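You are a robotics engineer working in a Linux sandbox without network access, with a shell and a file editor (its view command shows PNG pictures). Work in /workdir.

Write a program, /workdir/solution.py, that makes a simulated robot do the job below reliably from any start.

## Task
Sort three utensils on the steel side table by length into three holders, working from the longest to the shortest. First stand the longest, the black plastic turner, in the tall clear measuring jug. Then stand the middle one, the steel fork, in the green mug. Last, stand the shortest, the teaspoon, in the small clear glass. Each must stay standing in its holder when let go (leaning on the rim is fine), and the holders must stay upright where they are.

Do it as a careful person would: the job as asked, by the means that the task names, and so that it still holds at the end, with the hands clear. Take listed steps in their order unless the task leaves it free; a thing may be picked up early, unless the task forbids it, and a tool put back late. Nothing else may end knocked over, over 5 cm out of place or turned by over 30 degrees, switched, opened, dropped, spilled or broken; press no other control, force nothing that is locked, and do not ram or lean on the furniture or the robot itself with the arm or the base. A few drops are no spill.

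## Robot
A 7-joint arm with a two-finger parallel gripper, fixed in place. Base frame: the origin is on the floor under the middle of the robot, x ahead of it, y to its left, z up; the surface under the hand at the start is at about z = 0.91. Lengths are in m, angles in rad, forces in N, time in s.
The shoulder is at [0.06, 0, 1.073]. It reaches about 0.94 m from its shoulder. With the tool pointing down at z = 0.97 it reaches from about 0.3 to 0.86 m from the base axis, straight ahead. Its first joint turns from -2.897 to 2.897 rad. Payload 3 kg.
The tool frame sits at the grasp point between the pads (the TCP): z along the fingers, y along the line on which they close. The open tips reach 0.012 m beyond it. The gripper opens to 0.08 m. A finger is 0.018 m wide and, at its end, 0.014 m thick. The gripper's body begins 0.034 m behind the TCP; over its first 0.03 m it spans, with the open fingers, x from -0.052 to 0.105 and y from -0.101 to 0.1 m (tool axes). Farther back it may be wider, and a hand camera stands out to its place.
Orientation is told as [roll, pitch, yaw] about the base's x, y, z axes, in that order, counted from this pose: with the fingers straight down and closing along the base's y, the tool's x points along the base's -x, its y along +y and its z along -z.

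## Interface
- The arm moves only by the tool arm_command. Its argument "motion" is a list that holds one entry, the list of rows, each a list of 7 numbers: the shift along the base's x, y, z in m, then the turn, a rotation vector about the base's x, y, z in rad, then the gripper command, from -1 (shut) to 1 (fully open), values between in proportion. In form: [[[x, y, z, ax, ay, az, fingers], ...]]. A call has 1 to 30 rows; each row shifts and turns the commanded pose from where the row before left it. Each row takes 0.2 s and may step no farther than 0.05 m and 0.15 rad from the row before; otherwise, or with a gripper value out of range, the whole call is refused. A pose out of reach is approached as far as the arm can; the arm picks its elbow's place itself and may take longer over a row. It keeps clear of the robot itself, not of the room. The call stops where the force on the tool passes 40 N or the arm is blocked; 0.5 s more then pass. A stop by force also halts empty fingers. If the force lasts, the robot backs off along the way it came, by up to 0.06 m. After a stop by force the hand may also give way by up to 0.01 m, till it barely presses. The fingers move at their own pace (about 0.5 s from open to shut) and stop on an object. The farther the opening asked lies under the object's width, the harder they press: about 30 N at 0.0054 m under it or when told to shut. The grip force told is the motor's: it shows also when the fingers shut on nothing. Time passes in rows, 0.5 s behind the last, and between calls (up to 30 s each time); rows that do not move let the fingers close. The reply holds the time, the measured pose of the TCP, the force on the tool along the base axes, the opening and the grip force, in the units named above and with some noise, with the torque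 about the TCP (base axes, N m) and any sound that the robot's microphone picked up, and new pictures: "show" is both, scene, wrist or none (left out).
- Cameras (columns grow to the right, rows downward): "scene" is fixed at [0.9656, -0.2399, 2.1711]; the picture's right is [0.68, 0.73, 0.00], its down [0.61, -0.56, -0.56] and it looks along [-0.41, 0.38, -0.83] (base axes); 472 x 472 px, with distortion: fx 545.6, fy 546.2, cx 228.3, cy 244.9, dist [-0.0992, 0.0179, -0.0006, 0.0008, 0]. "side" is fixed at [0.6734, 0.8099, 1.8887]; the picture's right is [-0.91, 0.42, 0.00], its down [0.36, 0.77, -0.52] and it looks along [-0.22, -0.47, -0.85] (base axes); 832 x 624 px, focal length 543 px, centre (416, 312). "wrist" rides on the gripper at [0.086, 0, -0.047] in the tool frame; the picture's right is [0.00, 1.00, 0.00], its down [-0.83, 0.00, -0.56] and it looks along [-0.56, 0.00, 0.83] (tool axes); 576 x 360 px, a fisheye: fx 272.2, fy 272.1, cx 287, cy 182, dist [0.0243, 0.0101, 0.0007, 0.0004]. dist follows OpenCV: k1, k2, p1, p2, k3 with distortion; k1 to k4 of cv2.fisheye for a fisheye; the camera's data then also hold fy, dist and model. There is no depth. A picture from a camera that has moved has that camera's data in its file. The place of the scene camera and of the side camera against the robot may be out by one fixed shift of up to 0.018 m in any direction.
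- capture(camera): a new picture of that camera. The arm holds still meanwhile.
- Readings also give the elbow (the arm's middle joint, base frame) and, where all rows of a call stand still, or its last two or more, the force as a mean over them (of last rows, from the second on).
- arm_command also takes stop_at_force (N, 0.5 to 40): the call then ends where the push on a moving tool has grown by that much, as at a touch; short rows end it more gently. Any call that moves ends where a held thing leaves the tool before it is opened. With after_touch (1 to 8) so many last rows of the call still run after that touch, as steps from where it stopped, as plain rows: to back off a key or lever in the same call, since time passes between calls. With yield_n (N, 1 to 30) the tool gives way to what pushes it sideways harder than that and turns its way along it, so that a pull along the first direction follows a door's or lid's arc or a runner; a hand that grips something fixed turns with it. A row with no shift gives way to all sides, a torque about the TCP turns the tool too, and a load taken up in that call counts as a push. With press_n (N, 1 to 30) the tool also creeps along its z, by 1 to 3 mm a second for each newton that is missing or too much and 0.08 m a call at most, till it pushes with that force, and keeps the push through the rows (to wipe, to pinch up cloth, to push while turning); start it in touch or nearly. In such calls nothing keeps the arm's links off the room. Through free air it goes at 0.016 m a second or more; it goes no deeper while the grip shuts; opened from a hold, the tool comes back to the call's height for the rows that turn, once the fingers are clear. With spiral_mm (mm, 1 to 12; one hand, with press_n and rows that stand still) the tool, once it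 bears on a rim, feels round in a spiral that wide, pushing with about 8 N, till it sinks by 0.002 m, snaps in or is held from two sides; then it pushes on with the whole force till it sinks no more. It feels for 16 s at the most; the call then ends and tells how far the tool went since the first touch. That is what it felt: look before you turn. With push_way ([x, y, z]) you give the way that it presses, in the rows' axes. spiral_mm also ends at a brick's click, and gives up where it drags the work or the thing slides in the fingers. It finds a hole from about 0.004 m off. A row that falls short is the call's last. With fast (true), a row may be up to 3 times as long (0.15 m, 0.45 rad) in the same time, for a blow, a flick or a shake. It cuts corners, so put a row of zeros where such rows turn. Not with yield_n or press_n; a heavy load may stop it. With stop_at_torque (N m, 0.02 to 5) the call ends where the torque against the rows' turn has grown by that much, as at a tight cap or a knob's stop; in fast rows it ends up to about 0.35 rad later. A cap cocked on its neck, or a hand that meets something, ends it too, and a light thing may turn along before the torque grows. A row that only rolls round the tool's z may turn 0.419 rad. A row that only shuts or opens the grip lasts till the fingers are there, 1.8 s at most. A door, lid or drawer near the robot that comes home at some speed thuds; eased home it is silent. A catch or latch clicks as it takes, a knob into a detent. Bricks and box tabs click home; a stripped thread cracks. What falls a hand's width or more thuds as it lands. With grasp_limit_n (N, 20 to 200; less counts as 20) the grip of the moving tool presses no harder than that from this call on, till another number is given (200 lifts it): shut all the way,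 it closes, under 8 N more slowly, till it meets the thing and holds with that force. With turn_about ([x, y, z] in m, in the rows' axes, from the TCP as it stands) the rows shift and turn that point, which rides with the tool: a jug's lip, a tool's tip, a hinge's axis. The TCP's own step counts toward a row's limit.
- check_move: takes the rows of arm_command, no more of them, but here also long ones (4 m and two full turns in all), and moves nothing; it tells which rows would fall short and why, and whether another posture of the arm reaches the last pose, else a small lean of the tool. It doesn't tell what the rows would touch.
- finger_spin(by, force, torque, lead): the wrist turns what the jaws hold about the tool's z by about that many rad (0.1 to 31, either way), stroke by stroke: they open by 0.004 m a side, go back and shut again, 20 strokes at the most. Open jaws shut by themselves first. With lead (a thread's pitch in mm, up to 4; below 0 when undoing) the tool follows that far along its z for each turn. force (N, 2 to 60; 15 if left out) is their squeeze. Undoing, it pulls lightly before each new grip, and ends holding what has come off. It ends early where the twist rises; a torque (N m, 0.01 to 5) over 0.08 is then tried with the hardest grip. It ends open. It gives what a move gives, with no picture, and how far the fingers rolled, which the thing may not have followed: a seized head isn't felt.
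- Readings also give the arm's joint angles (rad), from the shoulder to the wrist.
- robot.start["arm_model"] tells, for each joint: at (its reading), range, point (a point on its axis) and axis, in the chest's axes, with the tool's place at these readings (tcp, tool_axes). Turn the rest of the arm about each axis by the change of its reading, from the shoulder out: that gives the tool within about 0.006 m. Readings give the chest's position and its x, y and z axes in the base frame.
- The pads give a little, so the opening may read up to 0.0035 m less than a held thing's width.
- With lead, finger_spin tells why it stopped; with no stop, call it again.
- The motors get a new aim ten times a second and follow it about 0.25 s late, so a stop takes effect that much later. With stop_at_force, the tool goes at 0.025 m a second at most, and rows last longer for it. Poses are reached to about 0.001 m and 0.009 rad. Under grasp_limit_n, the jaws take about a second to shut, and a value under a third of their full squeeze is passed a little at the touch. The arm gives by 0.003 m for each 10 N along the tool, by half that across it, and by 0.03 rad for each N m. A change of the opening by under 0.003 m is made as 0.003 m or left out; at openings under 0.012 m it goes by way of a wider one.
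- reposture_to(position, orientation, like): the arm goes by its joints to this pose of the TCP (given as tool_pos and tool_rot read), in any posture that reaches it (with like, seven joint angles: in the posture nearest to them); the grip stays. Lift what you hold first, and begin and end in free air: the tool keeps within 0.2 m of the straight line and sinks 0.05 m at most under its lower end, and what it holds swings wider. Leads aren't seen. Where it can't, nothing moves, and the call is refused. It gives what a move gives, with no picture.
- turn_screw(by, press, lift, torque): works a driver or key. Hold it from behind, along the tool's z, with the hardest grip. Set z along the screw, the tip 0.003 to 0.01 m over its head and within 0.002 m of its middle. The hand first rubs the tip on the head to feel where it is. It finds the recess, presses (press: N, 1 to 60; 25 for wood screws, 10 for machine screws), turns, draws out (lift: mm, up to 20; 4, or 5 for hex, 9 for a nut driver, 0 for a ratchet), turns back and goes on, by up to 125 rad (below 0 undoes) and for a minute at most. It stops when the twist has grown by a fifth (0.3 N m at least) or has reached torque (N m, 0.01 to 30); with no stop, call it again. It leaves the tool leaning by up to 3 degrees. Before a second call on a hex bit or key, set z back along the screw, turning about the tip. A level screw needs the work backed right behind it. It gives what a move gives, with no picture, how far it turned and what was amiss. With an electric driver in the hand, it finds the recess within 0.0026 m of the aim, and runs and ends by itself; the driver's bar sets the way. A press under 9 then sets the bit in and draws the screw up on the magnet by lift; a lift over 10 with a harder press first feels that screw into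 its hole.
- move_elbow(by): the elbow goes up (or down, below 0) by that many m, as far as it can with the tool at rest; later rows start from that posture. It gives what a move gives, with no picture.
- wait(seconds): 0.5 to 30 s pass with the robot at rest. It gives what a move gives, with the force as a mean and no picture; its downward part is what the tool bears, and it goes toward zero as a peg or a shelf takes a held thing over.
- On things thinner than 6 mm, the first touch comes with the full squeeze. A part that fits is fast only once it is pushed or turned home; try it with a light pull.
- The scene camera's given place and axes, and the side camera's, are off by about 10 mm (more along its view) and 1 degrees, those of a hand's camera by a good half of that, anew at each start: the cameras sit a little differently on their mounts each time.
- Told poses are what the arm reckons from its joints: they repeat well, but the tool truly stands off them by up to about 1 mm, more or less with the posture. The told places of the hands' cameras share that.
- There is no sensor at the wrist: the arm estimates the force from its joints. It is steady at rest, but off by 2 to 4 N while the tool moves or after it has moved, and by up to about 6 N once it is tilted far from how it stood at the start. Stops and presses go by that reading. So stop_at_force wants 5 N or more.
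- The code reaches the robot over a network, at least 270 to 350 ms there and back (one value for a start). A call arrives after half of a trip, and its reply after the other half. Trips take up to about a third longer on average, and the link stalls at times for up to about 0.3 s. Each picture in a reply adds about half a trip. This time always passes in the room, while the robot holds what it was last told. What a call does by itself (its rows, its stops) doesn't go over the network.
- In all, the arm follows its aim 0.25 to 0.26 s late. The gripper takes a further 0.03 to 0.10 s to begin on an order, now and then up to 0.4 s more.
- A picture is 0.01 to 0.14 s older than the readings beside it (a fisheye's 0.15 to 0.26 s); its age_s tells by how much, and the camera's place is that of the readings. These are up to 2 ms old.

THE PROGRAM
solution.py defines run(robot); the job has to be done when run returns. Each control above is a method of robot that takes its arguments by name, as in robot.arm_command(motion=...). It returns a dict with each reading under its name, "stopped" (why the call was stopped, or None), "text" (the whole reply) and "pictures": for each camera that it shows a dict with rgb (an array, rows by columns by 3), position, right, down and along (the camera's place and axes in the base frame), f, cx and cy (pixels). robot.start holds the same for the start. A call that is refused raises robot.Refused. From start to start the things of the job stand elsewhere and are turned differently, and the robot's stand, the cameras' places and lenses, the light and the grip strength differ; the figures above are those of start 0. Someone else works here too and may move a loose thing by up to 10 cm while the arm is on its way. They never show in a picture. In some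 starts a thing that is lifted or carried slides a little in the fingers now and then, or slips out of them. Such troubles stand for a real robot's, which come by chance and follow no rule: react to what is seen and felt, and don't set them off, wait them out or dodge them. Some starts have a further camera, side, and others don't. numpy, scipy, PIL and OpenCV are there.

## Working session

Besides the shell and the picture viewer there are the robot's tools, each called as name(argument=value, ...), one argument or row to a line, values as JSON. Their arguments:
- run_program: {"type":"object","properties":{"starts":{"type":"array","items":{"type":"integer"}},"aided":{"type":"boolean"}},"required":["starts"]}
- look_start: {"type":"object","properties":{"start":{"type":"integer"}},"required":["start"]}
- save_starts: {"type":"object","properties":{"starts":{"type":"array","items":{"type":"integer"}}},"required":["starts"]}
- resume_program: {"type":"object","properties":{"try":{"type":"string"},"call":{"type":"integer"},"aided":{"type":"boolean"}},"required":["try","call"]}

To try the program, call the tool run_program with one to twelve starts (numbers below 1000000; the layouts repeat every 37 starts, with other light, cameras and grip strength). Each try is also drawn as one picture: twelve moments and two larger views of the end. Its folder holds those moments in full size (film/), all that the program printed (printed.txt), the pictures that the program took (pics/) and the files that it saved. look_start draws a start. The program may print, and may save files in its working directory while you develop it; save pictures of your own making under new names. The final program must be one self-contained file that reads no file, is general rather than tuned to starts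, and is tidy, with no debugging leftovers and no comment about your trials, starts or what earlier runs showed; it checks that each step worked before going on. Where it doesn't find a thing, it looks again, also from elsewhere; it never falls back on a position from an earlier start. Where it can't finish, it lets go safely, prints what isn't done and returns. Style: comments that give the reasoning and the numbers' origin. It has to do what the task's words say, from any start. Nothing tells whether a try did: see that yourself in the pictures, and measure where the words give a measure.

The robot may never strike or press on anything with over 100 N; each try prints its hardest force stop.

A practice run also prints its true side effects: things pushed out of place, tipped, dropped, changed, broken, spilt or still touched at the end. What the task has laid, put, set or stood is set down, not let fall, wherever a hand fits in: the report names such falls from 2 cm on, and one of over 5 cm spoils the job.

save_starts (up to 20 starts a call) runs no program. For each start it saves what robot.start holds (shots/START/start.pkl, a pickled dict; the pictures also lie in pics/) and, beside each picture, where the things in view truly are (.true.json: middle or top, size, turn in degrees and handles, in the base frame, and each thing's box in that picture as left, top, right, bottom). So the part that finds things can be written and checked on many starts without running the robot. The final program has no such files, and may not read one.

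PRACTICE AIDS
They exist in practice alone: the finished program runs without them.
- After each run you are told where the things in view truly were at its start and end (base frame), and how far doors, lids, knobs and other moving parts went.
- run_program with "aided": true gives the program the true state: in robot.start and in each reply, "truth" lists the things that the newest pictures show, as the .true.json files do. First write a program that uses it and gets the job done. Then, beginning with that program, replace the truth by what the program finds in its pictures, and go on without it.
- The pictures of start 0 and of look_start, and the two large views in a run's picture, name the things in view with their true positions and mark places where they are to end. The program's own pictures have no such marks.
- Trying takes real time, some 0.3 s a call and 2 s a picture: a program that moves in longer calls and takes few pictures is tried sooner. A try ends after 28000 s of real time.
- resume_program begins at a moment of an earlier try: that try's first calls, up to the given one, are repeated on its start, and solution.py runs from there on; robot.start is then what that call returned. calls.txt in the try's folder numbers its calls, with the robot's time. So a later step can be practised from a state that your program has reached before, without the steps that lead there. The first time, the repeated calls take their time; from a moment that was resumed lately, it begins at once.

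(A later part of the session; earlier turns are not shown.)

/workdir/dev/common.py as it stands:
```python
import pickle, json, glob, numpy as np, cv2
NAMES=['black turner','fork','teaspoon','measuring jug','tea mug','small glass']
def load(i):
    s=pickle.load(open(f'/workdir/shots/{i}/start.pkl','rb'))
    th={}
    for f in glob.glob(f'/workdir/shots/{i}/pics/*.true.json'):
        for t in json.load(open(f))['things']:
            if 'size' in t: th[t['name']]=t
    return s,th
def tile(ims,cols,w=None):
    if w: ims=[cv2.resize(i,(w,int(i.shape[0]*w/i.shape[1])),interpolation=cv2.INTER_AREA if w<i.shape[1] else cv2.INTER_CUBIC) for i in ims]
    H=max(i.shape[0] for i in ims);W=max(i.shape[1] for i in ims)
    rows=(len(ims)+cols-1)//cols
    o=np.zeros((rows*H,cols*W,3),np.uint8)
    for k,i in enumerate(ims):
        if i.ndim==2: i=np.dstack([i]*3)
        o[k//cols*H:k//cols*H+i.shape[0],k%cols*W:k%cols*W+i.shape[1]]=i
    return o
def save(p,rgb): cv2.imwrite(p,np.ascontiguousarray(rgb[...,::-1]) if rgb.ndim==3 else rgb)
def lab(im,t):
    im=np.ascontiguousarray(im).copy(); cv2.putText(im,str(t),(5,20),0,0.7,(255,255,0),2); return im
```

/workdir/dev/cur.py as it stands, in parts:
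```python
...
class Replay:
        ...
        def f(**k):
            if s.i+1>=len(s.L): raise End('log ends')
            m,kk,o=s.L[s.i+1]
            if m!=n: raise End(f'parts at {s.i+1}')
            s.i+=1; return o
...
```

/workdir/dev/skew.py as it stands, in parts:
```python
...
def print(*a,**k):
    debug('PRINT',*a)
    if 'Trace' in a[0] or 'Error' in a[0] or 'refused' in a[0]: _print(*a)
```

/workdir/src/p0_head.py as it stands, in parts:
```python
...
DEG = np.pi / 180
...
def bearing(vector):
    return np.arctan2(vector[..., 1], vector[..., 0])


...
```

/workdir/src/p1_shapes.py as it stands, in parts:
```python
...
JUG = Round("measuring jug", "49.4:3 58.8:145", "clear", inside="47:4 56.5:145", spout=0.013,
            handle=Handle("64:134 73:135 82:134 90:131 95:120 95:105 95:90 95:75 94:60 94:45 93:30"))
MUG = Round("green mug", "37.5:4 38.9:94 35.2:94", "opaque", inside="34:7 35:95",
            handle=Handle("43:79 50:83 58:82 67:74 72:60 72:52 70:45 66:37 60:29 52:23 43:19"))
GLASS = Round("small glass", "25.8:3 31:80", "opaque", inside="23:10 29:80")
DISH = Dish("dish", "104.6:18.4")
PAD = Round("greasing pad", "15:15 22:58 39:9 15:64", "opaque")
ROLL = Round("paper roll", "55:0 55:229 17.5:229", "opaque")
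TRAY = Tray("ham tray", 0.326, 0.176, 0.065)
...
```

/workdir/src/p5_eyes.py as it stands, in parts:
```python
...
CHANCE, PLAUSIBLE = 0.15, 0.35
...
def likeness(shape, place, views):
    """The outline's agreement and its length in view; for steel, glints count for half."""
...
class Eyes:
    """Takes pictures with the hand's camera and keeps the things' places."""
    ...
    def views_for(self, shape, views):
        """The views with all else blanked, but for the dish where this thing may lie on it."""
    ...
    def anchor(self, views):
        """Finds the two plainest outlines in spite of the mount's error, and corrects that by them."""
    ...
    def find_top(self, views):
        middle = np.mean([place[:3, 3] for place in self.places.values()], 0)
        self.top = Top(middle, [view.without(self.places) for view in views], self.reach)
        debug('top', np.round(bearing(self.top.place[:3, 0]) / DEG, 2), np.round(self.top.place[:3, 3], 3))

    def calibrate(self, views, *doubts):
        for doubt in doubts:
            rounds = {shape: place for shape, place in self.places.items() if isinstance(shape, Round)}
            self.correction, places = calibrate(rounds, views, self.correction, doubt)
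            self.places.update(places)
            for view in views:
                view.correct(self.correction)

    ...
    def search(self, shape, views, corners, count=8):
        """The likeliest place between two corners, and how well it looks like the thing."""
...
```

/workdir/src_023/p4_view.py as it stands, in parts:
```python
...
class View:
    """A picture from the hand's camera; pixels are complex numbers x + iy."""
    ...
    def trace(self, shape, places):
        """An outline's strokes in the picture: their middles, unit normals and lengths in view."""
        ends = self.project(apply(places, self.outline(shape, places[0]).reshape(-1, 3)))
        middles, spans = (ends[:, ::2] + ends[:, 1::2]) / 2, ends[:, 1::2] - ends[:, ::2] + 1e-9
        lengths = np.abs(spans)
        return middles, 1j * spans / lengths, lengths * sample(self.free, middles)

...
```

```bash
cd /workdir; sed -n 86,312p solution.py
```

```text
# ---------------------------------------------------------------- the things' shapes
#
# Each shape tells, in its own frame: `outline(eye)`, the strokes that show from a point;
# `levels`, its outline from above in parts of about one height; `rests` and `turns`, the ways
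# in which it may be on the table; `corners`, the points that move most as it turns; and
# `solids`, the points of its convex parts.  `blocks(place)` are upright cylinders
# (x, y, radius, top) that cover it; a fifth number is the radius of a hollow in one.

ROUND_THE_CORNERS = ((1, 1), (-1, 1), (-1, -1), (1, -1))


def table_of(text):
    """Two rows of numbers in m from pairs "a:b" in mm."""
    return np.array([pair.split(":") for pair in text.split()], float).T / 1000


def strokes(points):
    """The pieces (n, 2, 3) of a line through points."""
    return np.stack([points[:-1], points[1:]], 1)


def arc(radius, height, start=-np.pi, end=np.pi, count=36):
    return strokes(radius * heading(np.linspace(start, end, count + 1)) + height * UP)


def footed(points):
    """These points, and those on the table under them."""
    return np.vstack([points, points * [1, 1, 0]])


class Handle:
    """A cup's handle: a rod 12 mm thick along reach:height, in the plane of x and z."""

    def __init__(self, line):
        reach, height = table_of(line)
        self.line = np.column_stack([reach, np.zeros_like(reach), height])

    def outline(self, eye):
        aside = 0.006 * unit(np.cross(np.gradient(self.line, axis=0), eye - self.line))
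        return np.vstack([strokes(self.line + aside), strokes(self.line - aside)])


class Round:
    """A thing that is round about an upright axis; its frame is under that axis, on the table.

    `rings` gives radius:height of its circular edges; with `wall`, the first two are the foot
    and the rim of a straight wall.  `inside` gives radius:height of its hollow, from the floor
    up.  A handle points along x, and a spout stands out so many metres on the other side.
    """

    def __init__(self, name, rings, wall=None, inside="", handle=None, spout=0):
        self.name, self.wall, self.handle, self.spout = name, wall, handle, spout
        self.radii, self.heights = table_of(rings)
        self.top = self.heights.max()
        self.inside = table_of(inside) if inside else None
        self.rings = [arc(radius, height) for radius, height in zip(self.radii, self.heights)]
        self.levels = [ring for ring, radius in zip(self.rings, self.radii) if radius > 0.02]
        self.corners, self.rests, self.turns = np.zeros((1, 3)), [pose(TABLE * UP)], [0]
        self.solids = [footed(np.vstack(self.rings)[:, 0])] + ([handle.line] if handle else [])

    def outline(self, eye):
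        if not self.wall:
            return np.vstack(self.rings)
        # The line of sight grazes the wall where the wall, drawn up to the eye's height, would.
        slope = (self.radii[1] - self.radii[0]) / (self.heights[1] - self.heights[0])
        half = np.arccos(np.clip((self.radii[0] + slope * eye[2]) / norm(eye[:2]), -1, 1))
        ends = bearing(eye) - half, bearing(eye) + half
        foot = self.rings[0] if self.wall == "clear" else arc(self.radii[0], self.heights[0], *ends, count=16)
        sides = [strokes(np.linspace(*(self.radii[:2, None] * heading(end) + self.heights[:2, None] * UP), 11))
                 for end in ends if half > 0]
        return np.vstack([foot, *self.rings[1:], *sides])

    def blocks(self, place):
        lugs = [*(self.handle.line[:5] if self.handle else [])]
        lugs += [(0.01 - self.radii.max() - self.spout, 0, self.top - 0.004)] * bool(self.spout)
        body = [(*place[:2, 3], radius + 0.002, TABLE + top + 0.002) for radius, top in zip(self.radii, self.heights)]
        return body + [(x, y, 0.011, z + 0.006) for x, y, z in apply(place, np.reshape(lugs, (-1, 3)))]


class Dish(Round):
    """A plate whose floor, 5 mm up, slopes to the rim over the outer third; fingers can reach into it."""

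    def blocks(self, place):
        hollows = self.radii[0] * np.array([0, 0.65, 0.74, 0.83, 0.92])
        return [(*place[:2, 3], self.radii[0] + 0.003, TABLE + top, hollow)
                for top, hollow in zip(np.linspace(0.005, self.top + 0.001, 5), hollows)]


class Tray:
    """An open box with its length along x."""

    def __init__(self, name, length, width, top):
        self.name, self.half, self.top = name, np.array([length, width]) / 2, top
        self.corners = np.array([(*(self.half * signs), top) for signs in ROUND_THE_CORNERS])
        self.levels = [np.vstack([strokes(np.linspace(self.corners[k - 1], self.corners[k], 13)) for k in range(4)])]
        self.rests, self.turns = [pose(TABLE * UP)], np.arange(0, 180, 4) * DEG
        self.solids = [footed(self.levels[0][:, 0])]

    def outline(self, eye):
        return self.levels[0]

    def blocks(self, place):
        length, width = self.half
        middles = [(x, 0, 0) for x in np.linspace(width - length, length - width, 5)]
        corners = [(a * (length - 0.025), b * (width - 0.025), 0) for a in (-1, 1) for b in (-1, 1)]
        return [(x, y, radius, TABLE + self.top) for points, radius in ((middles, width + 0.004), (corners, 0.033))
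                for x, y, _ in apply(place, np.array(points))]


class Utensil:
    """A bent strip; x runs from its middle to its head, and z is up as it lies face up.

    `heights` and `halves` give x:height and x:half width along it.  `holds` are the places (x)
    where it is gripped to be stood, the best first, at one of the `leans` (degrees); by the
    `fetches` it can only be laid aside.  `slits` give the start and the y of the tines' edges.
    `keel` is a point off the strip on which it may rest: under a bowl, or on a thick handle.
    """

    def __init__(self, name, heights, halves, thickness, holds, fetches, leans, slits=(), keel=()):
        self.name, self.thickness, self.holds, self.fetches, self.leans = name, thickness, holds, fetches, leans
        self.heights, self.halves = table_of(heights), table_of(halves)
        along = np.linspace(*self.halves[0, [0, -1]], 41)
        self.spine, self.half = self.point(along), np.interp(along, *self.halves)
        across = self.half[:, None] * [0, 1, 0]
        self.edges = np.vstack([self.spine + across, self.spine - across])
        self.tip = self.spine[-1]
        self.underside = np.vstack([self.spine, *keel])
        self.corners = self.spine[[0, -1]]
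        along = np.union1d(self.halves[0], along[::2])
        side = self.point(along) + np.interp(along, *self.halves)[:, None] * [0, 1, 0]
        lines = [np.vstack([side, (side * [1, -1, 1])[::-1], side[:1]])]
        lines += [self.point(np.linspace(start, self.tip[0], 7)) + [0, sign * y, 0]
                  for start, y in slits for sign in (-1, 1)]
        self.levels = [np.vstack([strokes(line) for line in lines])]
        self.solids = [self.edges.reshape(2, -1, 3)[:, k:k + 6].reshape(-1, 3) for k in range(0, 40, 5)]
        self.patch_points, self.patch_weights = self.patches()
        self.rests, self.turns = [self.at_rest(False), self.at_rest(True)], np.arange(0, 360, 5) * DEG

    def outline(self, eye):
        return self.levels[0]

    def patches(self):
        """Points on and round it, and rows of weights that each tell a part of it from the table nearby.

        Five parts along it are set against bands beside them, and both ends against what lies beyond.
        """
        x, y = combinations(np.arange(-0.125, 0.125, 0.003), np.arange(-0.06, 0.061, 0.002))
        aside, beyond = np.abs(y) - np.interp(x, *self.halves), np.abs(x) - self.tip[0]
        fifth = np.floor(2.5 * (x / self.tip[0] + 1))
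        parts = [((fifth == k) & (aside < 0), (fifth == k) & (aside > 0.005) & (aside < 0.015)) for k in range(5)]
        parts += [((end * x > 0) & (aside < 0) & (beyond < 0) & (beyond > -0.02),
                   (end * x > 0) & (np.abs(y) < 0.005) & (beyond > 0.006) & (beyond < 0.022)) for end in (-1, 1)]
        weights = np.array([on / on.sum() - off / off.sum() for on, off in parts])
        used = weights.any(0)
        return (self.point(x) + np.outer(y, [0, 1, 0]))[used], weights[:, used]

    def point(self, along):
        return np.stack([along, np.zeros_like(along), np.interp(along, *self.heights)], -1)

    def gripped(self, held):
        """The point of its middle line that is nearest to the TCP, given its pose in the tool's frame."""
        return self.spine[norm(apply(held, self.spine)).argmin()]

    def balls(self, place):
        """Balls of 8 mm radius over its two edges."""
        return np.array([(*point, 0.008) for point in apply(place, self.edges[::3])])

    def far_end(self, held):
        return max(apply(held, self.corners), key=norm)

    def swept(self, held):
        """Balls over all the places to which its far end can swing down: up to plumb, and a little beyond."""
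        axis = unit(np.cross(self.far_end(held), [0, 0, 1]))  # the tool's z pointed down as it gripped
        return np.vstack([self.balls(pose(turn=angle * DEG * axis) @ held) for angle in np.linspace(0, 100, 7)])

    def blocks(self, place):
        return [(x, y, half + 0.003, z + 0.004)
                for (x, y, z), half in zip(apply(place, self.spine[::2]), self.half[::2])]

    def leaning_in(self, holder):
        """Poses in a holder's frame with the head on its floor and the handle on its rim."""
        (floor_radius, rim_radius), (floor, rim) = holder.inside
        way, spin, off = combinations(np.arange(0, 360, 15) * DEG, np.array([-40, 0, 40, 140, 180, 220]) * DEG,
                                      np.array([-0.8, -0.4, 0, 0.4]) * floor_radius)
        shaft = self.tip - self.point(self.tip[0] - (rim - floor))
        upright = about("y", np.pi / 2 + np.arctan2(shaft[2], shaft[0])) @ pose(-self.tip)
        return (about("z", way) @ pose(np.outer(off, [1, 0, 0]) + floor * UP)
                @ about("y", np.arctan2(rim_radius - 0.004 - off, rim - floor)) @ about("z", spin) @ upright)

    def at_rest(self, face_down):
        """How it lies on a level top: pitched so that its centre of mass is lowest."""
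        turns = about("y", np.arange(-12, 12, 0.1) * DEG) @ about("x", np.pi * face_down)
        lowest = apply(turns, self.underside)[..., 2].min(1)
        best = np.argmin(np.average(apply(turns, self.spine)[..., 2], 1, self.half) - lowest)
        return pose((0, 0, TABLE + self.thickness / 2 - lowest[best])) @ turns[best]


# The things' own measures, read off close pictures to about a millimetre.
JUG = Round("measuring jug", "49.4:3 58.8:145", "clear", inside="47:4 56.5:145", spout=0.013,
            handle=Handle("64:134 73:135 82:134 90:131 95:120 95:105 95:90 95:75 94:60 94:45 93:30"))
MUG = Round("green mug", "37.5:4 38.9:94 35.2:94", "opaque", inside="34:7 35:95",
            handle=Handle("43:79 50:83 58:82 67:74 72:60 72:52 70:45 66:37 60:29 52:23 43:19"))
GLASS = Round("small glass", "25.8:3 31:80", "opaque", inside="23:10 29:80")
DISH = Dish("dish", "104.6:18.4")
PAD = Round("greasing pad", "15:15 22:58 39:9 15:64", "opaque")
ROLL = Round("paper roll", "55:0 55:229 17.5:229", "opaque")
TRAY = Tray("ham tray", 0.326, 0.176, 0.065)
# The holds leave the fingers 13 mm or more over the rim when the head stands on the floor; the
# turner's second one is for when it lies face down, with its handle's end flat on the table.
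# The first lean is enough to make the utensil settle away from the hand; the second, which is
# still within what the holder allows, lifts the hand over things nearby.
TURNER = Utensil("turner", "-105:21.7 0:4.3 20:1 105:1",
                 "-105:5 -101:10.5 -95:12.3 6:10.5 10:16 20:30 28:38 40:41.5 99:41.5 103:40 105:36",
                 0.002, holds=(-0.085, -0.066), fetches=(-0.035, -0.01), leans=(5, 10), keel=[(-0.1, 0, 0.0225)])
FORK = Utensil("fork", "-97.5:3.5 -85:1.7 -70:2.5 -60:3.8 -40:6.8 -20:8.8 0:10.5 15:11.5 20:11.3 30:9 40:6 "
               "50:2.8 60:1.2 70:2.2 80:7 90:14.5 97.5:21",
               "-97.5:4 -90:5.3 -70:5.1 -50:4.6 -30:3.6 -10:2.9 10:2.4 16:2.7 22:5 30:9 36:11 45:12 60:12 97.5:11",
               0.0025, holds=(-0.028,), fetches=(-0.01, 0.008, -0.05, -0.08, 0.048), leans=(14, 22),
               slits=[(0.0485, y) for y in (0.0018, 0.005, 0.0086)])
SPOON = Utensil("teaspoon", "-70:2 -58:1.2 -50:1.8 -40:3.2 -30:5 -20:7.2 -10:9.2 0:11.2 10:13 17:13.5 24:12.5 70:11",
                "-70:3.5 -50:4 -20:3.2 10:2.3 24:2.5 27:7.2 33:11.5 40:13.8 47:14.5 54:13.8 61:11.5 67:7.2 70:1",
                0.002, holds=(-0.028,), fetches=(-0.01, 0.01, -0.045, 0.047), leans=(12, 20), keel=[(0.045, 0, 0.001)])
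STEEL = (FORK, SPOON)
PAIRS = {TURNER: JUG, FORK: MUG, SPOON: GLASS}
```

```bash
cd /workdir; sed -n 630,1203p solution.py
```

```text
CELL = 0.004  # of the grids on which things are searched for: under the thinnest handle's width


def edge_field(rgb):
    """Each pixel's edge as a complex number: about 1 long on a clear edge, at twice its normal's angle.

    Doubling the angle makes bright-on-dark and dark-on-bright the same, as steel and glass need,
    and lets the edges of a speckled floor cancel.
    """
    logs = np.log(rgb.astype(np.float32) + 20)
    grey = logs.mean(2)
    # Colour is grainier than brightness, so it is smoothed more and counts for less.
    layers = (cv2.GaussianBlur(grey, (0, 0), 0.7), 0.7 * cv2.GaussianBlur(logs[..., 1] - grey, (0, 0), 1.2))
    slopes = [(cv2.Sobel(layer, -1, 1, 0) + 1j * cv2.Sobel(layer, -1, 0, 1)) / 8 for layer in layers]
    power = sum(np.abs(slope) ** 2 for slope in slopes)
    # An edge must stand out from the grain and the shading around it; among edges, all count alike.
    usual = cv2.medianBlur(np.uint8(np.clip(np.sqrt(power) * 4000, 0, 255)), 21) / np.float32(4000)
    return sum(slope ** 2 for slope in slopes) / (cv2.dilate(power, np.ones((3, 3))) + (2 * usual + 0.003) ** 2)


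def glint_field(rgb, size):
    """From 0 to 1, how far each pixel is from the median of so many around it.

    Polished steel mirrors the room and so stands out all over, while the table, its shading and
    even its straight edge all follow their median.
    """
    grey = np.uint8(rgb.mean(2))
    median = cv2.medianBlur(grey, int(np.clip(size, 15, 151)) | 1)
    departure = np.abs(np.log((cv2.GaussianBlur(np.float32(grey), (0, 0), 0.6) + 20) / (np.float32(median) + 20)))
    return departure / (departure + 0.06)  # 6 % is well over the cameras' grain


def layers(values):
    """Complex numbers as the pairs of real ones that OpenCV works on."""
    return np.ascontiguousarray(values, np.complex64)[..., None].view(np.float32)


def sample(image, pixels):
    """The values of a real or complex image at pixels x + iy, and 0 outside it."""
    where = layers(pixels.reshape(-1, pixels.shape[-1]))
    if np.iscomplexobj(image):
        return cv2.remap(layers(image), where, None, cv2.INTER_LINEAR).view(np.complex64).reshape(pixels.shape)
    return cv2.remap(image, where, None, cv2.INTER_LINEAR).reshape(pixels.shape)


class View:
    """A picture from the hand's camera; pixels are complex numbers x + iy."""

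    def __init__(self, picture, tool, width, correction):
        self.told = np.eye(4)
        self.told[:3] = np.column_stack([picture[key] for key in ("right", "down", "along", "position")])
        self.tool, self.width = tool, width
        self.focus, self.centre = (picture["f"], picture["fy"]), complex(picture["cx"], picture["cy"])
        self.lens = picture["dist"]
        self.field = edge_field(picture["rgb"])
        self.glints = glint_field(picture["rgb"], 0.04 * self.focus[0] / (self.told[2, 3] - TABLE))
        self.correct(correction)

    def correct(self, correction):
        """Takes the camera's true place on its mount, and blanks the fingers and the lens's dark rim."""
        self.camera, self.blurred = self.told @ correction, {}
        self.free = np.zeros(self.field.shape, np.float32)
        cv2.circle(self.free, (round(self.centre.real), round(self.centre.imag)), round(1.1 * self.focus[0]), 1, -1)
        self.free[[0, 1, -2, -1]] = self.free[:, [0, 1, -2, -1]] = 0
        for side in (-1, 1):
            # The pad and the finger behind it, by their ends: from y to y off the pad's face, at z.
            for part in (((-0.001, 0.015, 0.011), (-0.001, 0.017, -0.009)),
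                         ((0.006, 0.017, -0.007), (0.015, 0.035, -0.04))):
                self.blank(apply(self.tool, np.array([(x, side * (self.width / 2 + y), z) for *ys, z in part
                                                      for y in ys for x in (-0.011, 0.011)])))

    def blank(self, points):
        """Blanks the convex body between these points, as far as it is in front of the lens."""
        pixels = self.project(points[unit(points - self.camera[:3, 3]) @ self.camera[:3, 2] > 0.2])
        if len(pixels):
            hull = cv2.convexHull(np.int32(np.round(layers(pixels))))
            cv2.fillConvexPoly(self.free, hull, 0)
            cv2.polylines(self.free, [hull], True, 0, thickness=5)  # an edge is about that many pixels wide

    def without(self, places, border=None):
        """The same picture with these things blanked, and all beyond a border if one is given."""
        view = copy.copy(self)
        view.free, view.blurred = self.free.copy(), {}
        if border is not None:
            ring = [np.int32(np.round(layers(self.project(border))))]
            view.free *= cv2.polylines(cv2.fillPoly(np.zeros_like(self.free), ring, 1), ring, True, 0, thickness=5)
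        for shape, place in places.items():
            for solid in shape.solids:
                view.blank(apply(place, solid))
        return view

    def project(self, points, camera=None):
        camera = self.camera if camera is None else camera
        x, y, z = camera[:3, :3].T @ (points.reshape(-1, 3) - camera[:3, 3]).T
        aside = np.sqrt(x * x + y * y) + 1e-9
        angle = np.arctan2(aside, z)
        square = np.minimum(angle * angle, 2)  # the lens's polynomial holds only within the picture
        k1, k2, k3, k4 = self.lens
        scale = angle / aside * (1 + square * (k1 + square * (k2 + square * (k3 + square * k4))))
        return (self.centre + self.focus[0] * scale * x + 1j * (self.focus[1] * scale * y)).reshape(points.shape[:-1])

    def edges(self, blur):
        """The edge field, spread by about that many pixels."""
        blur = 2.0 ** np.round(np.log2(np.clip(blur, 0.5, 16)))
        if blur not in self.blurred:
            spread = cv2.GaussianBlur(layers(self.field * self.free), (0, 0), blur)
            self.blurred[blur] = spread.view(np.complex64)[..., 0]
        # A thin edge fades as it is spread; this restores its height.
        return self.blurred[blur], np.hypot(1, blur / 0.8)

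    def pixels_per_metre(self, point):
        return self.focus[0] / norm(point - self.camera[:3, 3])

    def outline(self, shape, place):
        return shape.outline(eye=(np.linalg.inv(place) @ self.camera)[:3, 3])

    def trace(self, shape, places):
        """An outline's strokes in the picture: their middles, unit normals and lengths in view."""
        ends = self.project(apply(places, self.outline(shape, places[0]).reshape(-1, 3)))
        middles, spans = (ends[:, ::2] + ends[:, 1::2]) / 2, ends[:, 1::2] - ends[:, ::2] + 1e-9
        lengths = np.abs(spans)
        return middles, 1j * spans / lengths, lengths * sample(self.free, middles)

    def overlap(self, shape, places, slack):
        """For each place, the length of outline that lies on edges, give or take `slack` metres."""
        middles, normals, lengths = self.trace(shape, places)
        field, gain = self.edges(slack * self.pixels_per_metre(places[0, :3, 3]))
        return gain * (lengths * (sample(field, middles) / normals ** 2).real).sum(1), lengths.sum(1)

    def snap(self, shape, place, slack=0.0008):
        """The nearest edge to each stroke: its pixel, normal, strength and the stroke's length in view."""
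        middles, normals, lengths = (values[0] for values in self.trace(shape, place[None]))
        reach = max(1.0, slack * self.pixels_per_metre(place[:3, 3]))
        pixels = middles[:, None] + normals[:, None] * np.linspace(-reach, reach, 9)
        strengths = (sample(self.field, pixels) / normals[:, None] ** 2).real
        return pixels[np.arange(len(pixels)), strengths.argmax(1)], normals, strengths.max(1), lengths

    def spread_out(self, grid):
        """A level grid's pixels, their steps along its x and y, and how well each cell is seen."""
        pixels = np.complex64(self.project(grid))
        along_y, along_x = np.gradient(pixels)
        # Far parts count for less, by the pixels that they have for each cell.
        fineness = np.minimum(np.minimum(abs(along_x), abs(along_y)), 5)
        return pixels, along_x, along_y, sample(self.free, pixels) * fineness

    def edges_on(self, grid):
        pixels, along_x, along_y, seen = self.spread_out(grid)
        field, gain = self.edges(0.4 * CELL * self.focus[0] / (self.camera[2, 3] - TABLE))
        normals = np.sqrt(sample(field, pixels))
        turned = (normals * along_x.conj()).real + 1j * (normals * along_y.conj()).real
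        return seen * float(gain) * (abs(normals) * turned / (abs(turned) + 1e-9)) ** 2, seen

    def glints_on(self, grid):
        pixels, _, _, seen = self.spread_out(grid)
        return seen ** 2 * sample(self.glints, pixels), seen ** 2


def agreement(shape, place, views):
    """The share of the outline in view that lies on an edge, and that outline's length in pixels."""
    strengths, lengths = np.hstack([np.array(view.snap(shape, place)[2:]) for view in views])
    return (strengths * lengths).sum() / (lengths.sum() + 20), lengths.sum()


def fit(shape, guess, spread, views, frame=None, rounds=9):
    """The pose near a guess whose outline lies best on the edges of these views.

    `spread` is the guess's doubt in shift and turn along the axes of `frame`.  Each round draws
    poses, keeps the best tenth and draws the next ones like those, on ever sharper edges.
    """
    views = [view for view in views if view.trace(shape, guess[None])[2].sum() > 20]
    if not views:
        return guess
    frame = pose(guess[:3, 3]) if frame is None else frame
    local, spread = np.linalg.inv(frame) @ guess, np.array(spread)
    draws = np.random.default_rng(0).standard_normal((rounds, 50 * np.count_nonzero(spread), 6)) * (spread > 0)
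    draws[:, 0] = 0
    mean, scatter = np.zeros(6), np.eye(6)
    for draw in draws:
        steps = mean + draw @ scatter.T
        places = frame @ pose((steps * spread)[:, :3], (steps * spread)[:, 3:]) @ local
        slack = max(0.0004, 0.3 * norm(apply(places, shape.corners).std(0)).mean())
        on_edges, in_view = np.sum([view.overlap(shape, places, slack) for view in views], 0)
        scores = on_edges / (in_view.mean() + 20) - 0.004 * (steps ** 2).sum(1)
        best = steps[np.argsort(-scores)[:len(steps) // 10]]
        # Some of the old scatter is kept, so that the search does not freeze too early.
        scatter = np.linalg.cholesky(0.85 * np.cov(best.T) + 0.15 * scatter @ scatter.T + 1e-12 * np.eye(6))
        mean = best.mean(0)
    return frame @ pose((mean * spread)[:3], (mean * spread)[3:]) @ local


def correlate(spectrum, points, weights):
    """For each cell of a field, the weighted sum of its values at these points round the cell."""
    stencil = np.zeros(spectrum.shape, np.complex64)
    np.add.at(stencil, tuple(np.round(points[..., 1::-1].reshape(-1, 2) / CELL).astype(int).T), weights.ravel())
    return fft.ifft2(spectrum * fft.fft2(stencil).conj()).real


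def edge_scores(shape, views, grid, slack):
    """How well the outline matches at each turn and cell; the views may disagree by `slack` metres."""
    scores, weights, size = 0, 0, 2 * round(slack / CELL) + 1
    for group in [[view] for view in views] if slack else [views]:
        part = np.zeros((len(shape.turns), *grid.shape[:2]), np.float32)
        for lines in shape.levels:
            lines = apply(shape.rests[0], lines)
            field, seen = np.sum([view.edges_on(grid + lines[..., 2].mean() * UP) for view in group], 0)
            spectrum, weights = fft.fft2(field), weights + seen.real
            for score, turn in zip(part, shape.turns):
                starts, ends = apply(about("z", turn), lines).swapaxes(0, 1)
                spans = (ends - starts) @ [1, 1j, 0]
                score += correlate(spectrum, np.linspace(starts, ends, 15)[1::2], np.tile(-spans ** 2 / abs(spans), 7))
        scores += np.array([cv2.blur(cv2.dilate(score, np.ones((size, size))), (size, size)) for score in part])
    # Halfway between a sum and a mean over the views: a match gains by being seen often.
    return scores / np.sqrt(cv2.blur(weights / weights.max(), (15, 15)) + 0.2)


def glint_level(glints, seen, unseen=0.25):
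    """The mean over the views, as a logarithm: steel on a calm top then beats clutter among clutter."""
    return np.log((glints + 0.4 * unseen) / (seen + 0.4) + 0.05)


def glint_scores(shape, views, grid):
    """How much more it glints on the utensil than beside it, at each turn and cell."""
    glints, seen = np.sum([view.glints_on(grid + (TABLE + 0.008) * UP) for view in views], 0)
    # What is hidden is taken to be like the 20 mm around it, lest the gap itself look like steel.
    near_glints, near_seen = (cv2.GaussianBlur(part / (seen + 0.4), (0, 0), 0.02 / CELL) for part in (glints, seen))
    spectrum = fft.fft2(glint_level(glints, seen, (near_glints + 0.0025) / (near_seen + 0.01)))
    return np.array([correlate(spectrum, apply(about("z", turn), shape.patch_points), shape.patch_weights.mean(0))
                     for turn in shape.turns])


def grid_between(low, high):
    x, y = np.meshgrid(*(start + CELL * np.arange(fft.next_fast_len(round((end - start) / CELL)))
                         for start, end in zip(low, high)))
    return np.dstack([x, y, np.zeros_like(x)])


class Top:
    """The table's top: the rectangle round a point on it whose sides lie best on straight edges."""

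    size = np.array([0.68, 1.15])  # measured in the pictures

    def __init__(self, inside, views, corners):
        grid = grid_between(*corners) + TABLE * UP
        field, seen = np.sum([view.edges_on(grid) for view in views], 0)
        clear = abs(field) > 0.1 * (abs(seen) + 1)
        points, edges = grid[clear] - inside, field[clear] / (seen[clear] + 1)

        def strip(angle, width):
            """Every edge votes for the strips that it may bound; gives the best one's votes and middle."""
            along = points @ heading(angle)
            near = np.abs(along) < width
            votes = np.bincount(np.int32(along[near] % width / CELL), (edges[near] * np.exp(-2j * angle)).real, 1)
            return votes.max(), CELL * (votes.argmax() + 0.5) - width / 2

        angles = np.arange(0, 180, 0.25) * DEG  # a quarter degree is about a cell in a metre
        votes, middles = np.array([(strip(angle, self.size[0]), strip(angle + np.pi / 2, self.size[1]))
                                   for angle in angles]).T
        best = votes.sum(0).argmax()
        self.place = pose(inside, angles[best] * UP) @ pose((*middles[:, best], 0))
        # The border runs 6 mm inside, which is about what the sides are good to.
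        ends = apply(self.place, np.array([(*(self.size / 2 - 0.006) * signs, 0) for signs in ROUND_THE_CORNERS]))
        self.border = np.vstack([np.linspace(ends[k - 1], ends[k], 40) for k in range(4)])
        self.corners = ends[:, :2].min(0), ends[:, :2].max(0)

    def inland(self, points):
        """How far points lie inside the nearest edge."""
        return (self.size / 2 - np.abs(apply(np.linalg.inv(self.place), points)[..., :2])).min(-1)
< truncated lines 269-299 >
...een = glints + part * sample(view.glints, pixels), seen + part
    return shape.patch_weights @ glint_level(glints, seen)


def calibrate(places, views, correction, doubt):
    """The camera's correction and the things' places that together fit the edges of all views best.

    With `doubt` each view first finds the things by itself, within about that many metres.
    """
    marks = []
    for (k, (shape, place)), view in itertools.product(enumerate(places.items()), views):
        if doubt and agreement(shape, place, [view])[1] > 60:
            place = fit(shape, place, (doubt, doubt, doubt / 2, 0, 0, 0), [view])
        share, length = agreement(shape, place, [view])
        if share > 0.35 and length > 60:
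            pixels, normals, strengths, lengths = view.snap(shape, place)
            # An edge is placed to about half a pixel, however long its stroke.
            weights = (strengths > 0.3) * np.clip(lengths, 0, 4) ** 0.5 / 0.5
            marks.append((k, view, apply(places[shape], view.outline(shape, place).mean(1)), pixels, weights / normals))
    stated = np.repeat([0.007, 0.6 * DEG], 3)  # the mount's error, from the robot's description

    def misses(unknowns):
        mount, shifts = pose(unknowns[:3], unknowns[3:6]), np.pad(unknowns[6:].reshape(-1, 2), ((0, 0), (0, 1)))
        return np.hstack([unknowns[:6] / stated, unknowns[6:] / 0.05] + [
            ((view.project(points + shifts[k], view.told @ mount) - pixels) * across).real
            for k, view, points, pixels, across in marks])

    start = np.hstack([correction[:3, 3], turn_between(np.eye(4), correction), np.zeros(2 * len(places))])
    best = least_squares(misses, start, loss="soft_l1", f_scale=2, x_scale=0.01).x
    return pose(best[:3], best[3:6]), {shape: pose((*shift, 0)) @ place
                                       for (shape, place), shift in zip(places.items(), best[6:].reshape(-1, 2))}


# ---------------------------------------------------------------- knowing where things are

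# An outline on its thing agrees by 0.45 (steel, clear plastic) to 0.85 (black on white); fitted
# to a bare top or to a speckled floor it agrees by about 0.15.
CHANCE, PLAUSIBLE = 0.15, 0.35


def evidence(share, length):
    """An agreement's excess over chance, which is the surer the more pixels of outline it rests on."""
    return (share - CHANCE) * np.sqrt(length)


def likeness(shape, place, views):
    """The outline's agreement and its length in view; for steel, glints count for half."""
    share, length = agreement(shape, place, views)
    if shape in STEEL:
        parts = contrast(shape, place, views)
        share = (share + 0.5 * parts.mean() + 0.2 * parts.min()) / 2
    return share, length


def on_table(shape, doubt):
    """The spread of a fit in which a thing only shifts and turns on the table."""
    return doubt, doubt, 0, 0, 0, 10 * doubt * (len(shape.turns) > 1)


def around(place, distance=0.13):
    """The corners of a square to search in; by default it holds any utensil that covers its middle."""
    return place[:2, 3] - distance, place[:2, 3] + distance


class Eyes:
    """Takes pictures with the hand's camera and keeps the things' places."""

    def __init__(self, body):
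        self.body, self.places, self.correction = body, {}, np.eye(4)
        self.top = None
        self.spurned = []    # matches for the thing being sought that were not borne out
        self.close_ups = {}  # for each thing, the picture that last bore it out
        self.first = self.view_of(body.robot.start)
        self.mount = np.linalg.inv(body.tool) @ self.first.camera
        shoulder = body.arm.shoulder[:2]
        self.reach = shoulder - (0.3, 1), shoulder + 1.05  # corners of all that the arm can touch in front

    def view_of(self, reply):
        return View(reply["pictures"]["wrist"], self.body.tool, self.body.width, self.correction)

    def look(self):
        return self.view_of(self.body.robot.capture(camera="wrist"))

    def views_for(self, shape, views):
        """The views with all else blanked, but for the dish where this thing may lie on it."""
        on_dish = shape is TURNER or (shape in STEEL and shape in self.places and DISH in self.places
                                      and norm((self.places[shape] - self.places[DISH])[:2, 3]) < 0.2)
        others = {other: place for other, place in self.places.items()
                  if other is not shape and not (other is DISH and on_dish)}
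        # The table's bright edge and the clutter beyond it look much like steel.
        return [view.without(others, self.top.border if shape in STEEL else None) for view in views]

    # -------------------------------- the first map

    def anchor(self, views):
        """Finds the two plainest outlines in spite of the mount's error, and corrects that by them."""
        self.places.clear()
        for shape in (MUG, DISH):
            self.places[shape] = candidates(shape, views, self.reach, 1, slack=0.009)[0] @ shape.rests[0]
        self.calibrate(views, 0.008, 0.001)
        for shape in (MUG, DISH):
            if agreement(shape, self.places[shape], views)[0] < PLAUSIBLE:
                del self.places[shape]

    def find_top(self, views):
        middle = np.mean([place[:3, 3] for place in self.places.values()], 0)
        self.top = Top(middle, [view.without(self.places) for view in views], self.reach)

    def calibrate(self, views, *doubts):
        for doubt in doubts:
            rounds = {shape: place for shape, place in self.places.items() if isinstance(shape, Round)}
            self.correction, places = calibrate(rounds, views, self.correction, doubt)
            self.places.update(places)
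            for view in views:
                view.correct(self.correction)

    def turn_handle(self, shape, views):
        """Turns a cup till its handle lies on edges."""
        if getattr(shape, "handle", None):
            places = self.places[shape] @ about("z", np.arange(0, 360, 3) * DEG)
            self.places[shape] = max(places, key=lambda place: sum(
                view.overlap(shape.handle, place[None], 0.002)[0] for view in views))

    # -------------------------------- things on the table

    def merit(self, shape, place, views):
        """Ranks matches by their excess over chance, weighed by how much of them was in view.

        Each close look that came to nothing there takes off a fifth, so that others get their turn.
        """
        share, length = likeness(shape, place, views)
        failures = sum(norm((place - other)[:2, 3]) < 0.05 for other in self.spurned)
        return (share - CHANCE) * length ** 0.25 * 0.8 ** failures

    def matches(self, shape, views, corners, count):
        """The best few places between two corners, roughly fitted, the best first."""
        places = [fit(shape, spot @ shape.rests[0], on_table(shape, 0.004), views, rounds=4)
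                  for spot in candidates(shape, views, corners, count)]
        return sorted(places, key=lambda place: -self.merit(shape, place, views))

    def overlaps(self, shape, place):
        """Whether a utensil at that place lies over another thing, as seen from above."""
        others = [block for other in self.places if other is not shape for block in other.blocks(self.places[other])]
        return shape in PAIRS and gaps(apply(place, shape.edges) * [1, 1, 0], others).min() < 0

    def search(self, shape, views, corners, count=8):
        """The likeliest place between two corners, and how well it looks like the thing."""
        views, tries = self.views_for(shape, views), []
        for match, rest in itertools.product(self.matches(shape, views, corners, count)[:2], shape.rests):
            # From above, face down looks much like face up, in which utensils settle far more often.
            weight = 1 if rest[2, 2] > 0 else 0.9
            place = fit(shape, match @ np.linalg.inv(shape.rests[0]) @ rest, on_table(shape, 0.003), views)
            tries.append((weight * self.merit(shape, place, views), place))
            if self.overlaps(shape, place):
                # It may be raised and tipped.  So free a pose always fits a little better, which is allowed for.
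                place = pose(0.009 * UP) @ place
                place = fit(shape, place, (0.004, 0.004, 0.005, 0.1, 0.06, 0.03), views, place, rounds=12)
                tries.append((0.93 * weight * self.merit(shape, place, views), place))
        _, place = max(tries, key=lambda one: one[0])
        return place, likeness(shape, place, views)[0]

    def follow(self, shape, view):
        """Refits a thing near its known place; tells whether the picture shows it there.

        Only edges count, since from close by the table's own highlights outshine the steel's.
        """
        views = self.views_for(shape, [view])
        place = fit(shape, self.places[shape], on_table(shape, 0.005), views)
        share, length = agreement(shape, place, views)
        if share < 2 * CHANCE or length < 120:
            return False
        # Pushed along its length, a utensil still covers a part of its old outline.
        for shift in np.linspace(-0.1, 0.1, 16) if shape in PAIRS else ():
            pushed = pose(shift * heading(bearing(place[:3, 0]))) @ place
            rival = fit(shape, pushed, on_table(shape, 0.004), views, rounds=5)
            if (apart(shape, place, rival) > 0.025
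                    and evidence(*agreement(shape, rival, views)) > 1.08 * evidence(share, length)):
                return False
        self.places[shape] = place
        return True

    def confirm(self, shape, view):
        """As `follow`, for a thing that has just been found, which must also look its part."""
        # Black is plain on any ground.  Steel may be faint or overhang the table, so the bar for it
        # sinks as other matches are ruled out; the looks before a grip test it again.
        least = 0.5 if shape is TURNER else PLAUSIBLE
        if shape in STEEL:
            least = max(0.25, 0.32 - 0.02 * len(self.spurned))
        if self.follow(shape, view) and likeness(shape, self.places[shape], self.views_for(shape, [view]))[0] > least:
            self.spurned, self.close_ups[shape] = [], view
            return True
        self.spurned.append(self.places[shape])
        return False

    def tell_apart(self):
        """Fork and teaspoon each fit a part of the other, so they are also tried the other way round."""
        def merits():
            return sum(self.merit(shape, self.places[shape], self.views_for(shape, views)) for shape in STEEL)

        if all(shape in self.places for shape in STEEL):
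            views = [self.close_ups[shape] for shape in STEEL]
            before, found = merits(), {shape: self.places.pop(shape) for shape in STEEL}
            for shape, other in zip(STEEL, STEEL[::-1]):
                self.places[shape], _ = self.search(shape, views, around(found[other]))
            if merits() < 1.05 * before:
                self.places.update(found)

    def gone(self, holder, view):
        """Whether a picture that ought to show a holder at its place plainly does not."""
        views = self.views_for(holder, [view])
        place = fit(holder, self.places[holder], (0.002, 0.002, 0.002, 0, 0, 0), views)
        share, length = agreement(holder, place, views)
        # The less of it is in view, the likelier it is that something merely hides that part.
        return length > 150 and share < np.interp(length, (150, 400), (0.12, 0.22))

    # -------------------------------- utensils off the table

    def in_hand(self, shape, held, view):
        """A utensil's pose in the tool's frame, which is `held` unless the picture tells otherwise.

        One picture shows a swing between the pads mostly as a change in size, so a new pose is
        taken only where it fits clearly better than the old one does within the camera's errors.
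        """
        before = view.tool @ held
        pads = before @ pose(shape.gripped(held))

        def tried(swing, spread):
            return fit(shape, pads @ about("y", swing * DEG) @ np.linalg.inv(pads) @ before, spread, [view], pads)

        def score(place):
            return agreement(shape, place, [view])[0] - 3 * apart(shape, place, before)

        # The rounded handle may also roll between the pads, by 15 degrees or so.
        kept = agreement(shape, tried(0, (0.001, 0.001, 0.0015, 0.25, 0.012, 0.01)), [view])[0]
        place = max((tried(swing, (0.005, 0.001, 0.002, 0.25, 0.05, 0.01)) for swing in (0, -8, 8, -16, 16, -26, 26)),
                    key=score)
        if max(kept, score(place)) < 2 * CHANCE:
            raise Askew(f"the {shape.name} does not show where the fingers took it")
        return np.linalg.inv(view.tool) @ place if score(place) > kept + 0.05 else held

    def stands(self, shape, views):
        """Whether these views, taken from different sides, show the utensil standing in its holder."""
        holder = PAIRS[shape]
        if holder.wall == "opaque":
            views = [view.without({holder: self.places[holder]}) for view in views]
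        guesses = self.places[holder] @ shape.leaning_in(holder)

        def total(shares, lengths):
            # No view counts for more than 200 pixels of outline, so that all have to agree.
            return evidence(shares, np.minimum(lengths, 200)).sum(0)

        on_edges, in_view = np.swapaxes([view.overlap(shape, guesses, 0.002) for view in views], 0, 1)
        scores, tries = total(on_edges / (in_view + 20), in_view), []
        for _ in range(5):
            guess = guesses[scores.argmax()]
            scores[apart(shape, guess, guesses) < 0.015] = -np.inf
            place = fit(shape, guess, (0.003, 0.003, 0.003, 0.25, 0.04, 0.04), views, guess)
            tries.append((total(*np.transpose([agreement(shape, place, [view]) for view in views])), place))
        best, place = max(tries, key=lambda one: one[0])
        # That is a plausible match over 130 pixels in each of two views.
        if best > 4.5:
            self.places[shape] = place
        return best > 4.5


# ---------------------------------------------------------------- grips and stands

DIRECT_TILTS = np.array([35, 27, 18, 9, 0])  # at 35 degrees the hand's body is still 13 mm over the table

# Any grip will do to fetch a utensil, so the search widens till there is a good enough one:
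# tilts, rolls, skews, rises, how many grips are tried, and the cost that is good enough.
FETCHES = (((0, 12, 24, 35), (0, 7), (0,), (0,), 60, 5.5),                         # in the open
           ((0, 12, 24, 35), (0, 7, 14, 20), (0, 25), (0,), 300, 5.5),             # beside a thing, or far out
           ((0, 12, 24, 35), (0, 10), (0,), (0.003, 0.006, 0.009), 120, np.inf),   # on top of a thing
           ((35, 42), (0, 10), (0, 25, 45, 60), (0,), 120, np.inf))                # at the very end of the reach
```

```bash
cd /workdir/dev; cat > u1.py <<'EOF'
from cur import *
import json
from PIL import Image
def load(run,n):
    b=f'/workdir/runs/{run}/pics/{n:03d}_wrist'
    p=json.load(open(b+'.json')); p['rgb']=np.array(Image.open(b+'.png').convert('RGB')); return p
def cam(p):
    T=np.eye(4); T[:3]=np.column_stack([p[k] for k in ("right","down","along","position")]); return T
MOUNT=np.eye(4); MOUNT[:3]=np.column_stack([[0,1,0],[-0.829,0,-0.559],[-0.559,0,0.829],[0.086,0,-0.047]])
def view(run,n,width=.08,corr=np.eye(4)):
    p=load(run,n); v=View(p,cam(p)@np.linalg.inv(MOUNT),width,corr); v.rgb=p['rgb']; return v
def nums(run): return sorted(int(f.split('/')[-1][:3]) for f in glob.glob(f'/workdir/runs/{run}/pics/*_wrist.png'))
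def eyes():
    E=Eyes.__new__(Eyes); E.places={}; E.correction=np.eye(4); E.spurned=[]; E.close_ups={}; E.top=None
    s=np.array([.06,0]); E.reach=s-(0.3,1),s+1.05; return E
def draw(v,places):
    im=v.rgb.copy()
    for sh,p in places.items():
        m,n,l=v.trace(sh,p[None])
        for q in m[0]:
            if abs(q)<2000: cv2.circle(im,(int(q.real),int(q.imag)),1,(0,255,255) if sh in (TRAY,PAD) else (255,0,0),-1)
    return im
if __name__=='__main__':
    run='033_start238'; N=nums(run); E=eyes(); V=[view(run,n) for n in N[:6]]
    E.anchor(V)
    for shape in (MUG, DISH, JUG, GLASS, ROLL, TRAY, PAD):
        if shape not in E.places:
            place,share=E.search(shape,V,E.reach); print(shape.name,place[:3,3],bearing(place[:3,0])/DEG,share,likeness(shape,place,E.views_for(shape,V)))
            if share>2*CHANCE: E.places[shape]=place
    V+=[view(run,n,corr=E.correction) for n in N[6:9]]
    E.calibrate(V,.005,.001,0); E.find_top(V)
    for s,p in E.places.items(): print(s.name,p[:3,3],bearing(p[:3,0])/DEG)
    print(E.top.place)
    ims=[draw(v,E.places) for v in V]
    Image.fromarray(np.vstack([np.hstack(ims[k:k+3]) for k in (0,3,6)])).save('a.png')
EOF
export OMP_NUM_THREADS=1; python u1.py
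```

```text
measuring jug [0.591 0.088 0.91 ] 0.0 0.5833382798333249 (np.float64(0.5833382798333249), np.float64(1992.1843696927372))
small glass [0.191 0.532 0.91 ] 0.0 0.623577720801855 (np.float64(0.623577720801855), np.float64(381.22054044175786))
paper roll [0.815 0.182 0.91 ] 0.0 0.698979976475803 (np.float64(0.698979976475803), np.float64(932.4344644069681))
ham tray [-0.071  0.283  0.91 ] 135.74669545298119 0.7536812440583475 (np.float64(0.7536812440583475), np.float64(230.59488602716232))
greasing pad [0.296 0.791 0.91 ] 0.0 0.4522928592587034 (np.float64(0.4522928592587034), np.float64(421.83816580689813))
green mug [0.383 0.3   0.91 ] 0.0
dish [0.102 0.408 0.91 ] 0.0
measuring jug [0.594 0.088 0.91 ] 0.0
small glass [0.192 0.535 0.91 ] 0.0
paper roll [0.818 0.182 0.91 ] 0.0
ham tray [-0.071  0.283  0.91 ] 135.74669545298119
greasing pad [0.298 0.793 0.91 ] 0.0
[[ 0.707 -0.707  0.     0.415]
 [ 0.707  0.707  0.     0.379]
 [ 0.     0.     1.     0.91 ]
 [ 0.     0.     0.     1.   ]]
```

View /workdir/dev/a.png

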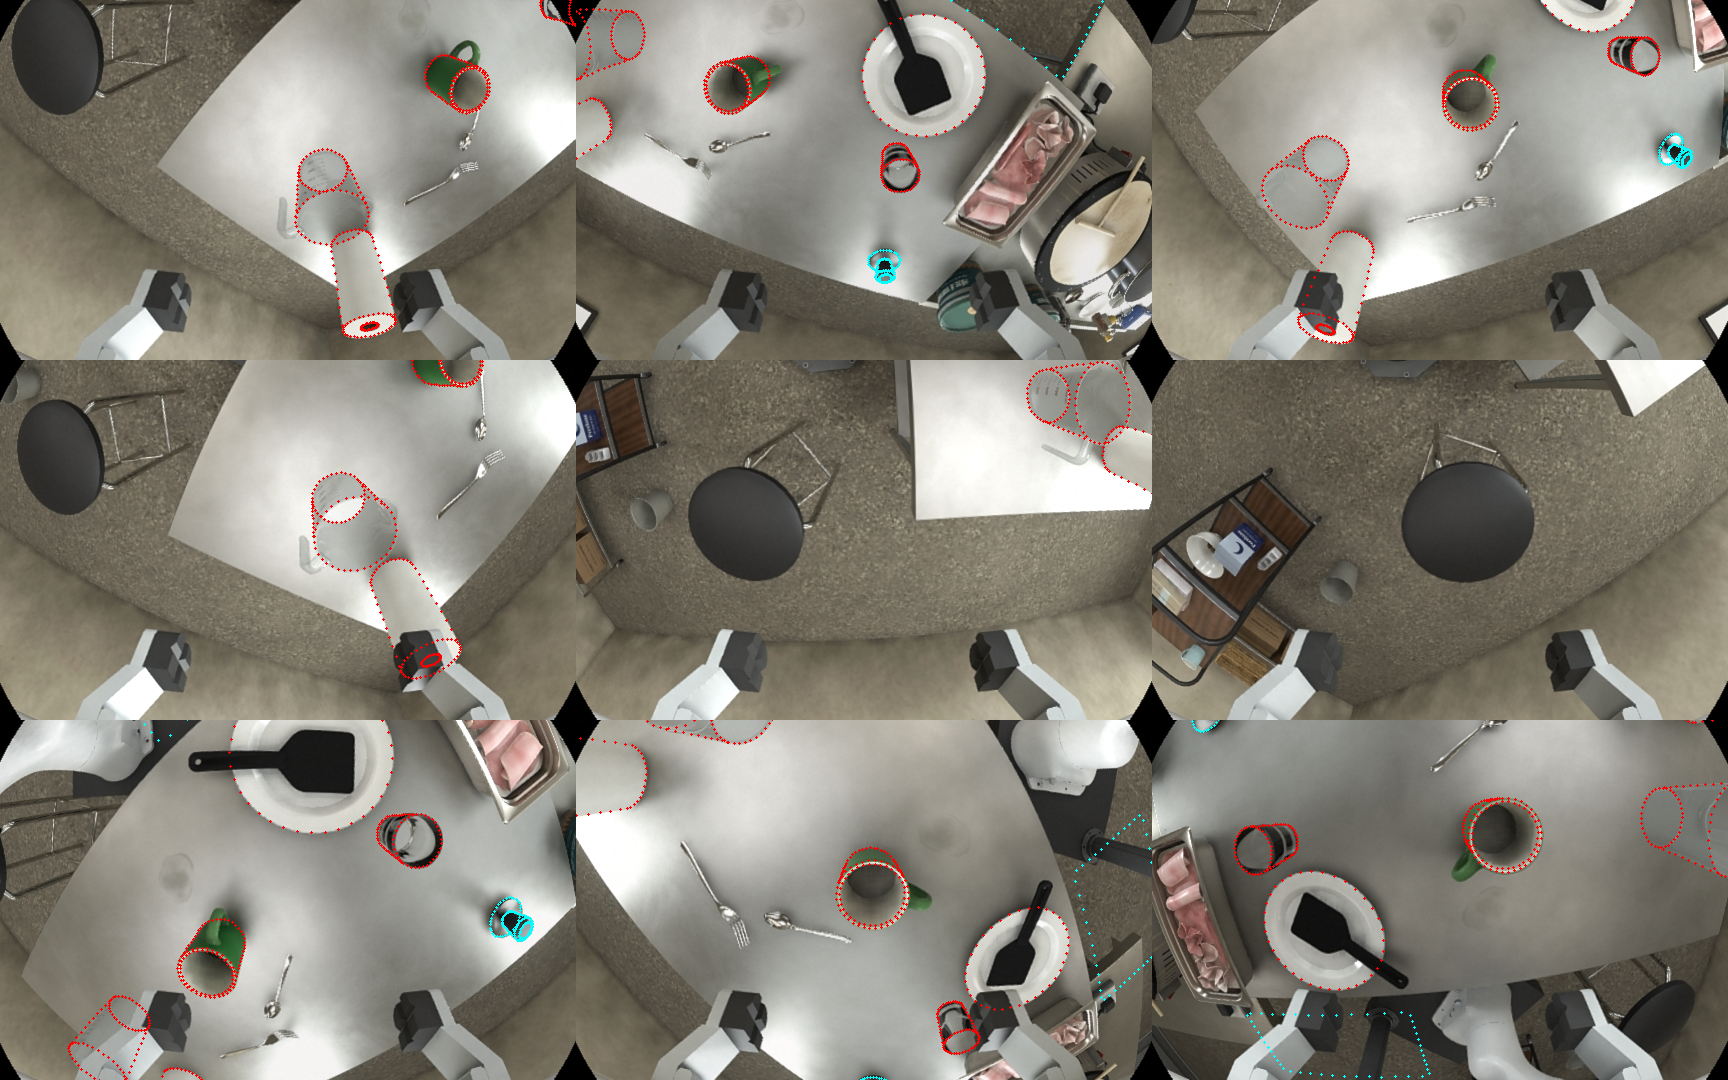

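```bash
cd /workdir/dev; cat > u2.py <<'EOF'
import glob,numpy as np,cv2
from PIL import Image
fs=sorted(glob.glob('/workdir/runs/033_start238/film/*.png'))
ims=[]
for f in fs:
    im=np.array(Image.open(f).convert('RGB')); h,w=im.shape[:2]
    c=cv2.resize(im[int(h*.45):,int(w*.55):],(420,460),interpolation=cv2.INTER_CUBIC)
    cv2.putText(c,f.split('/')[-1][3:-4],(5,20),0,.7,(255,255,0),2); ims.append(c)
print(im.shape)
Image.fromarray(np.vstack([np.hstack(ims[k:k+4]) for k in (0,4,8)])).save('a.png')
EOF
python u2.py; grep -h -A12 '"pad dish"' /workdir/shots/0/pics/*.true.json /workdir/shots/0/*.true.json 2>/dev/null | head -30
```

```text
(400, 640, 3)
```

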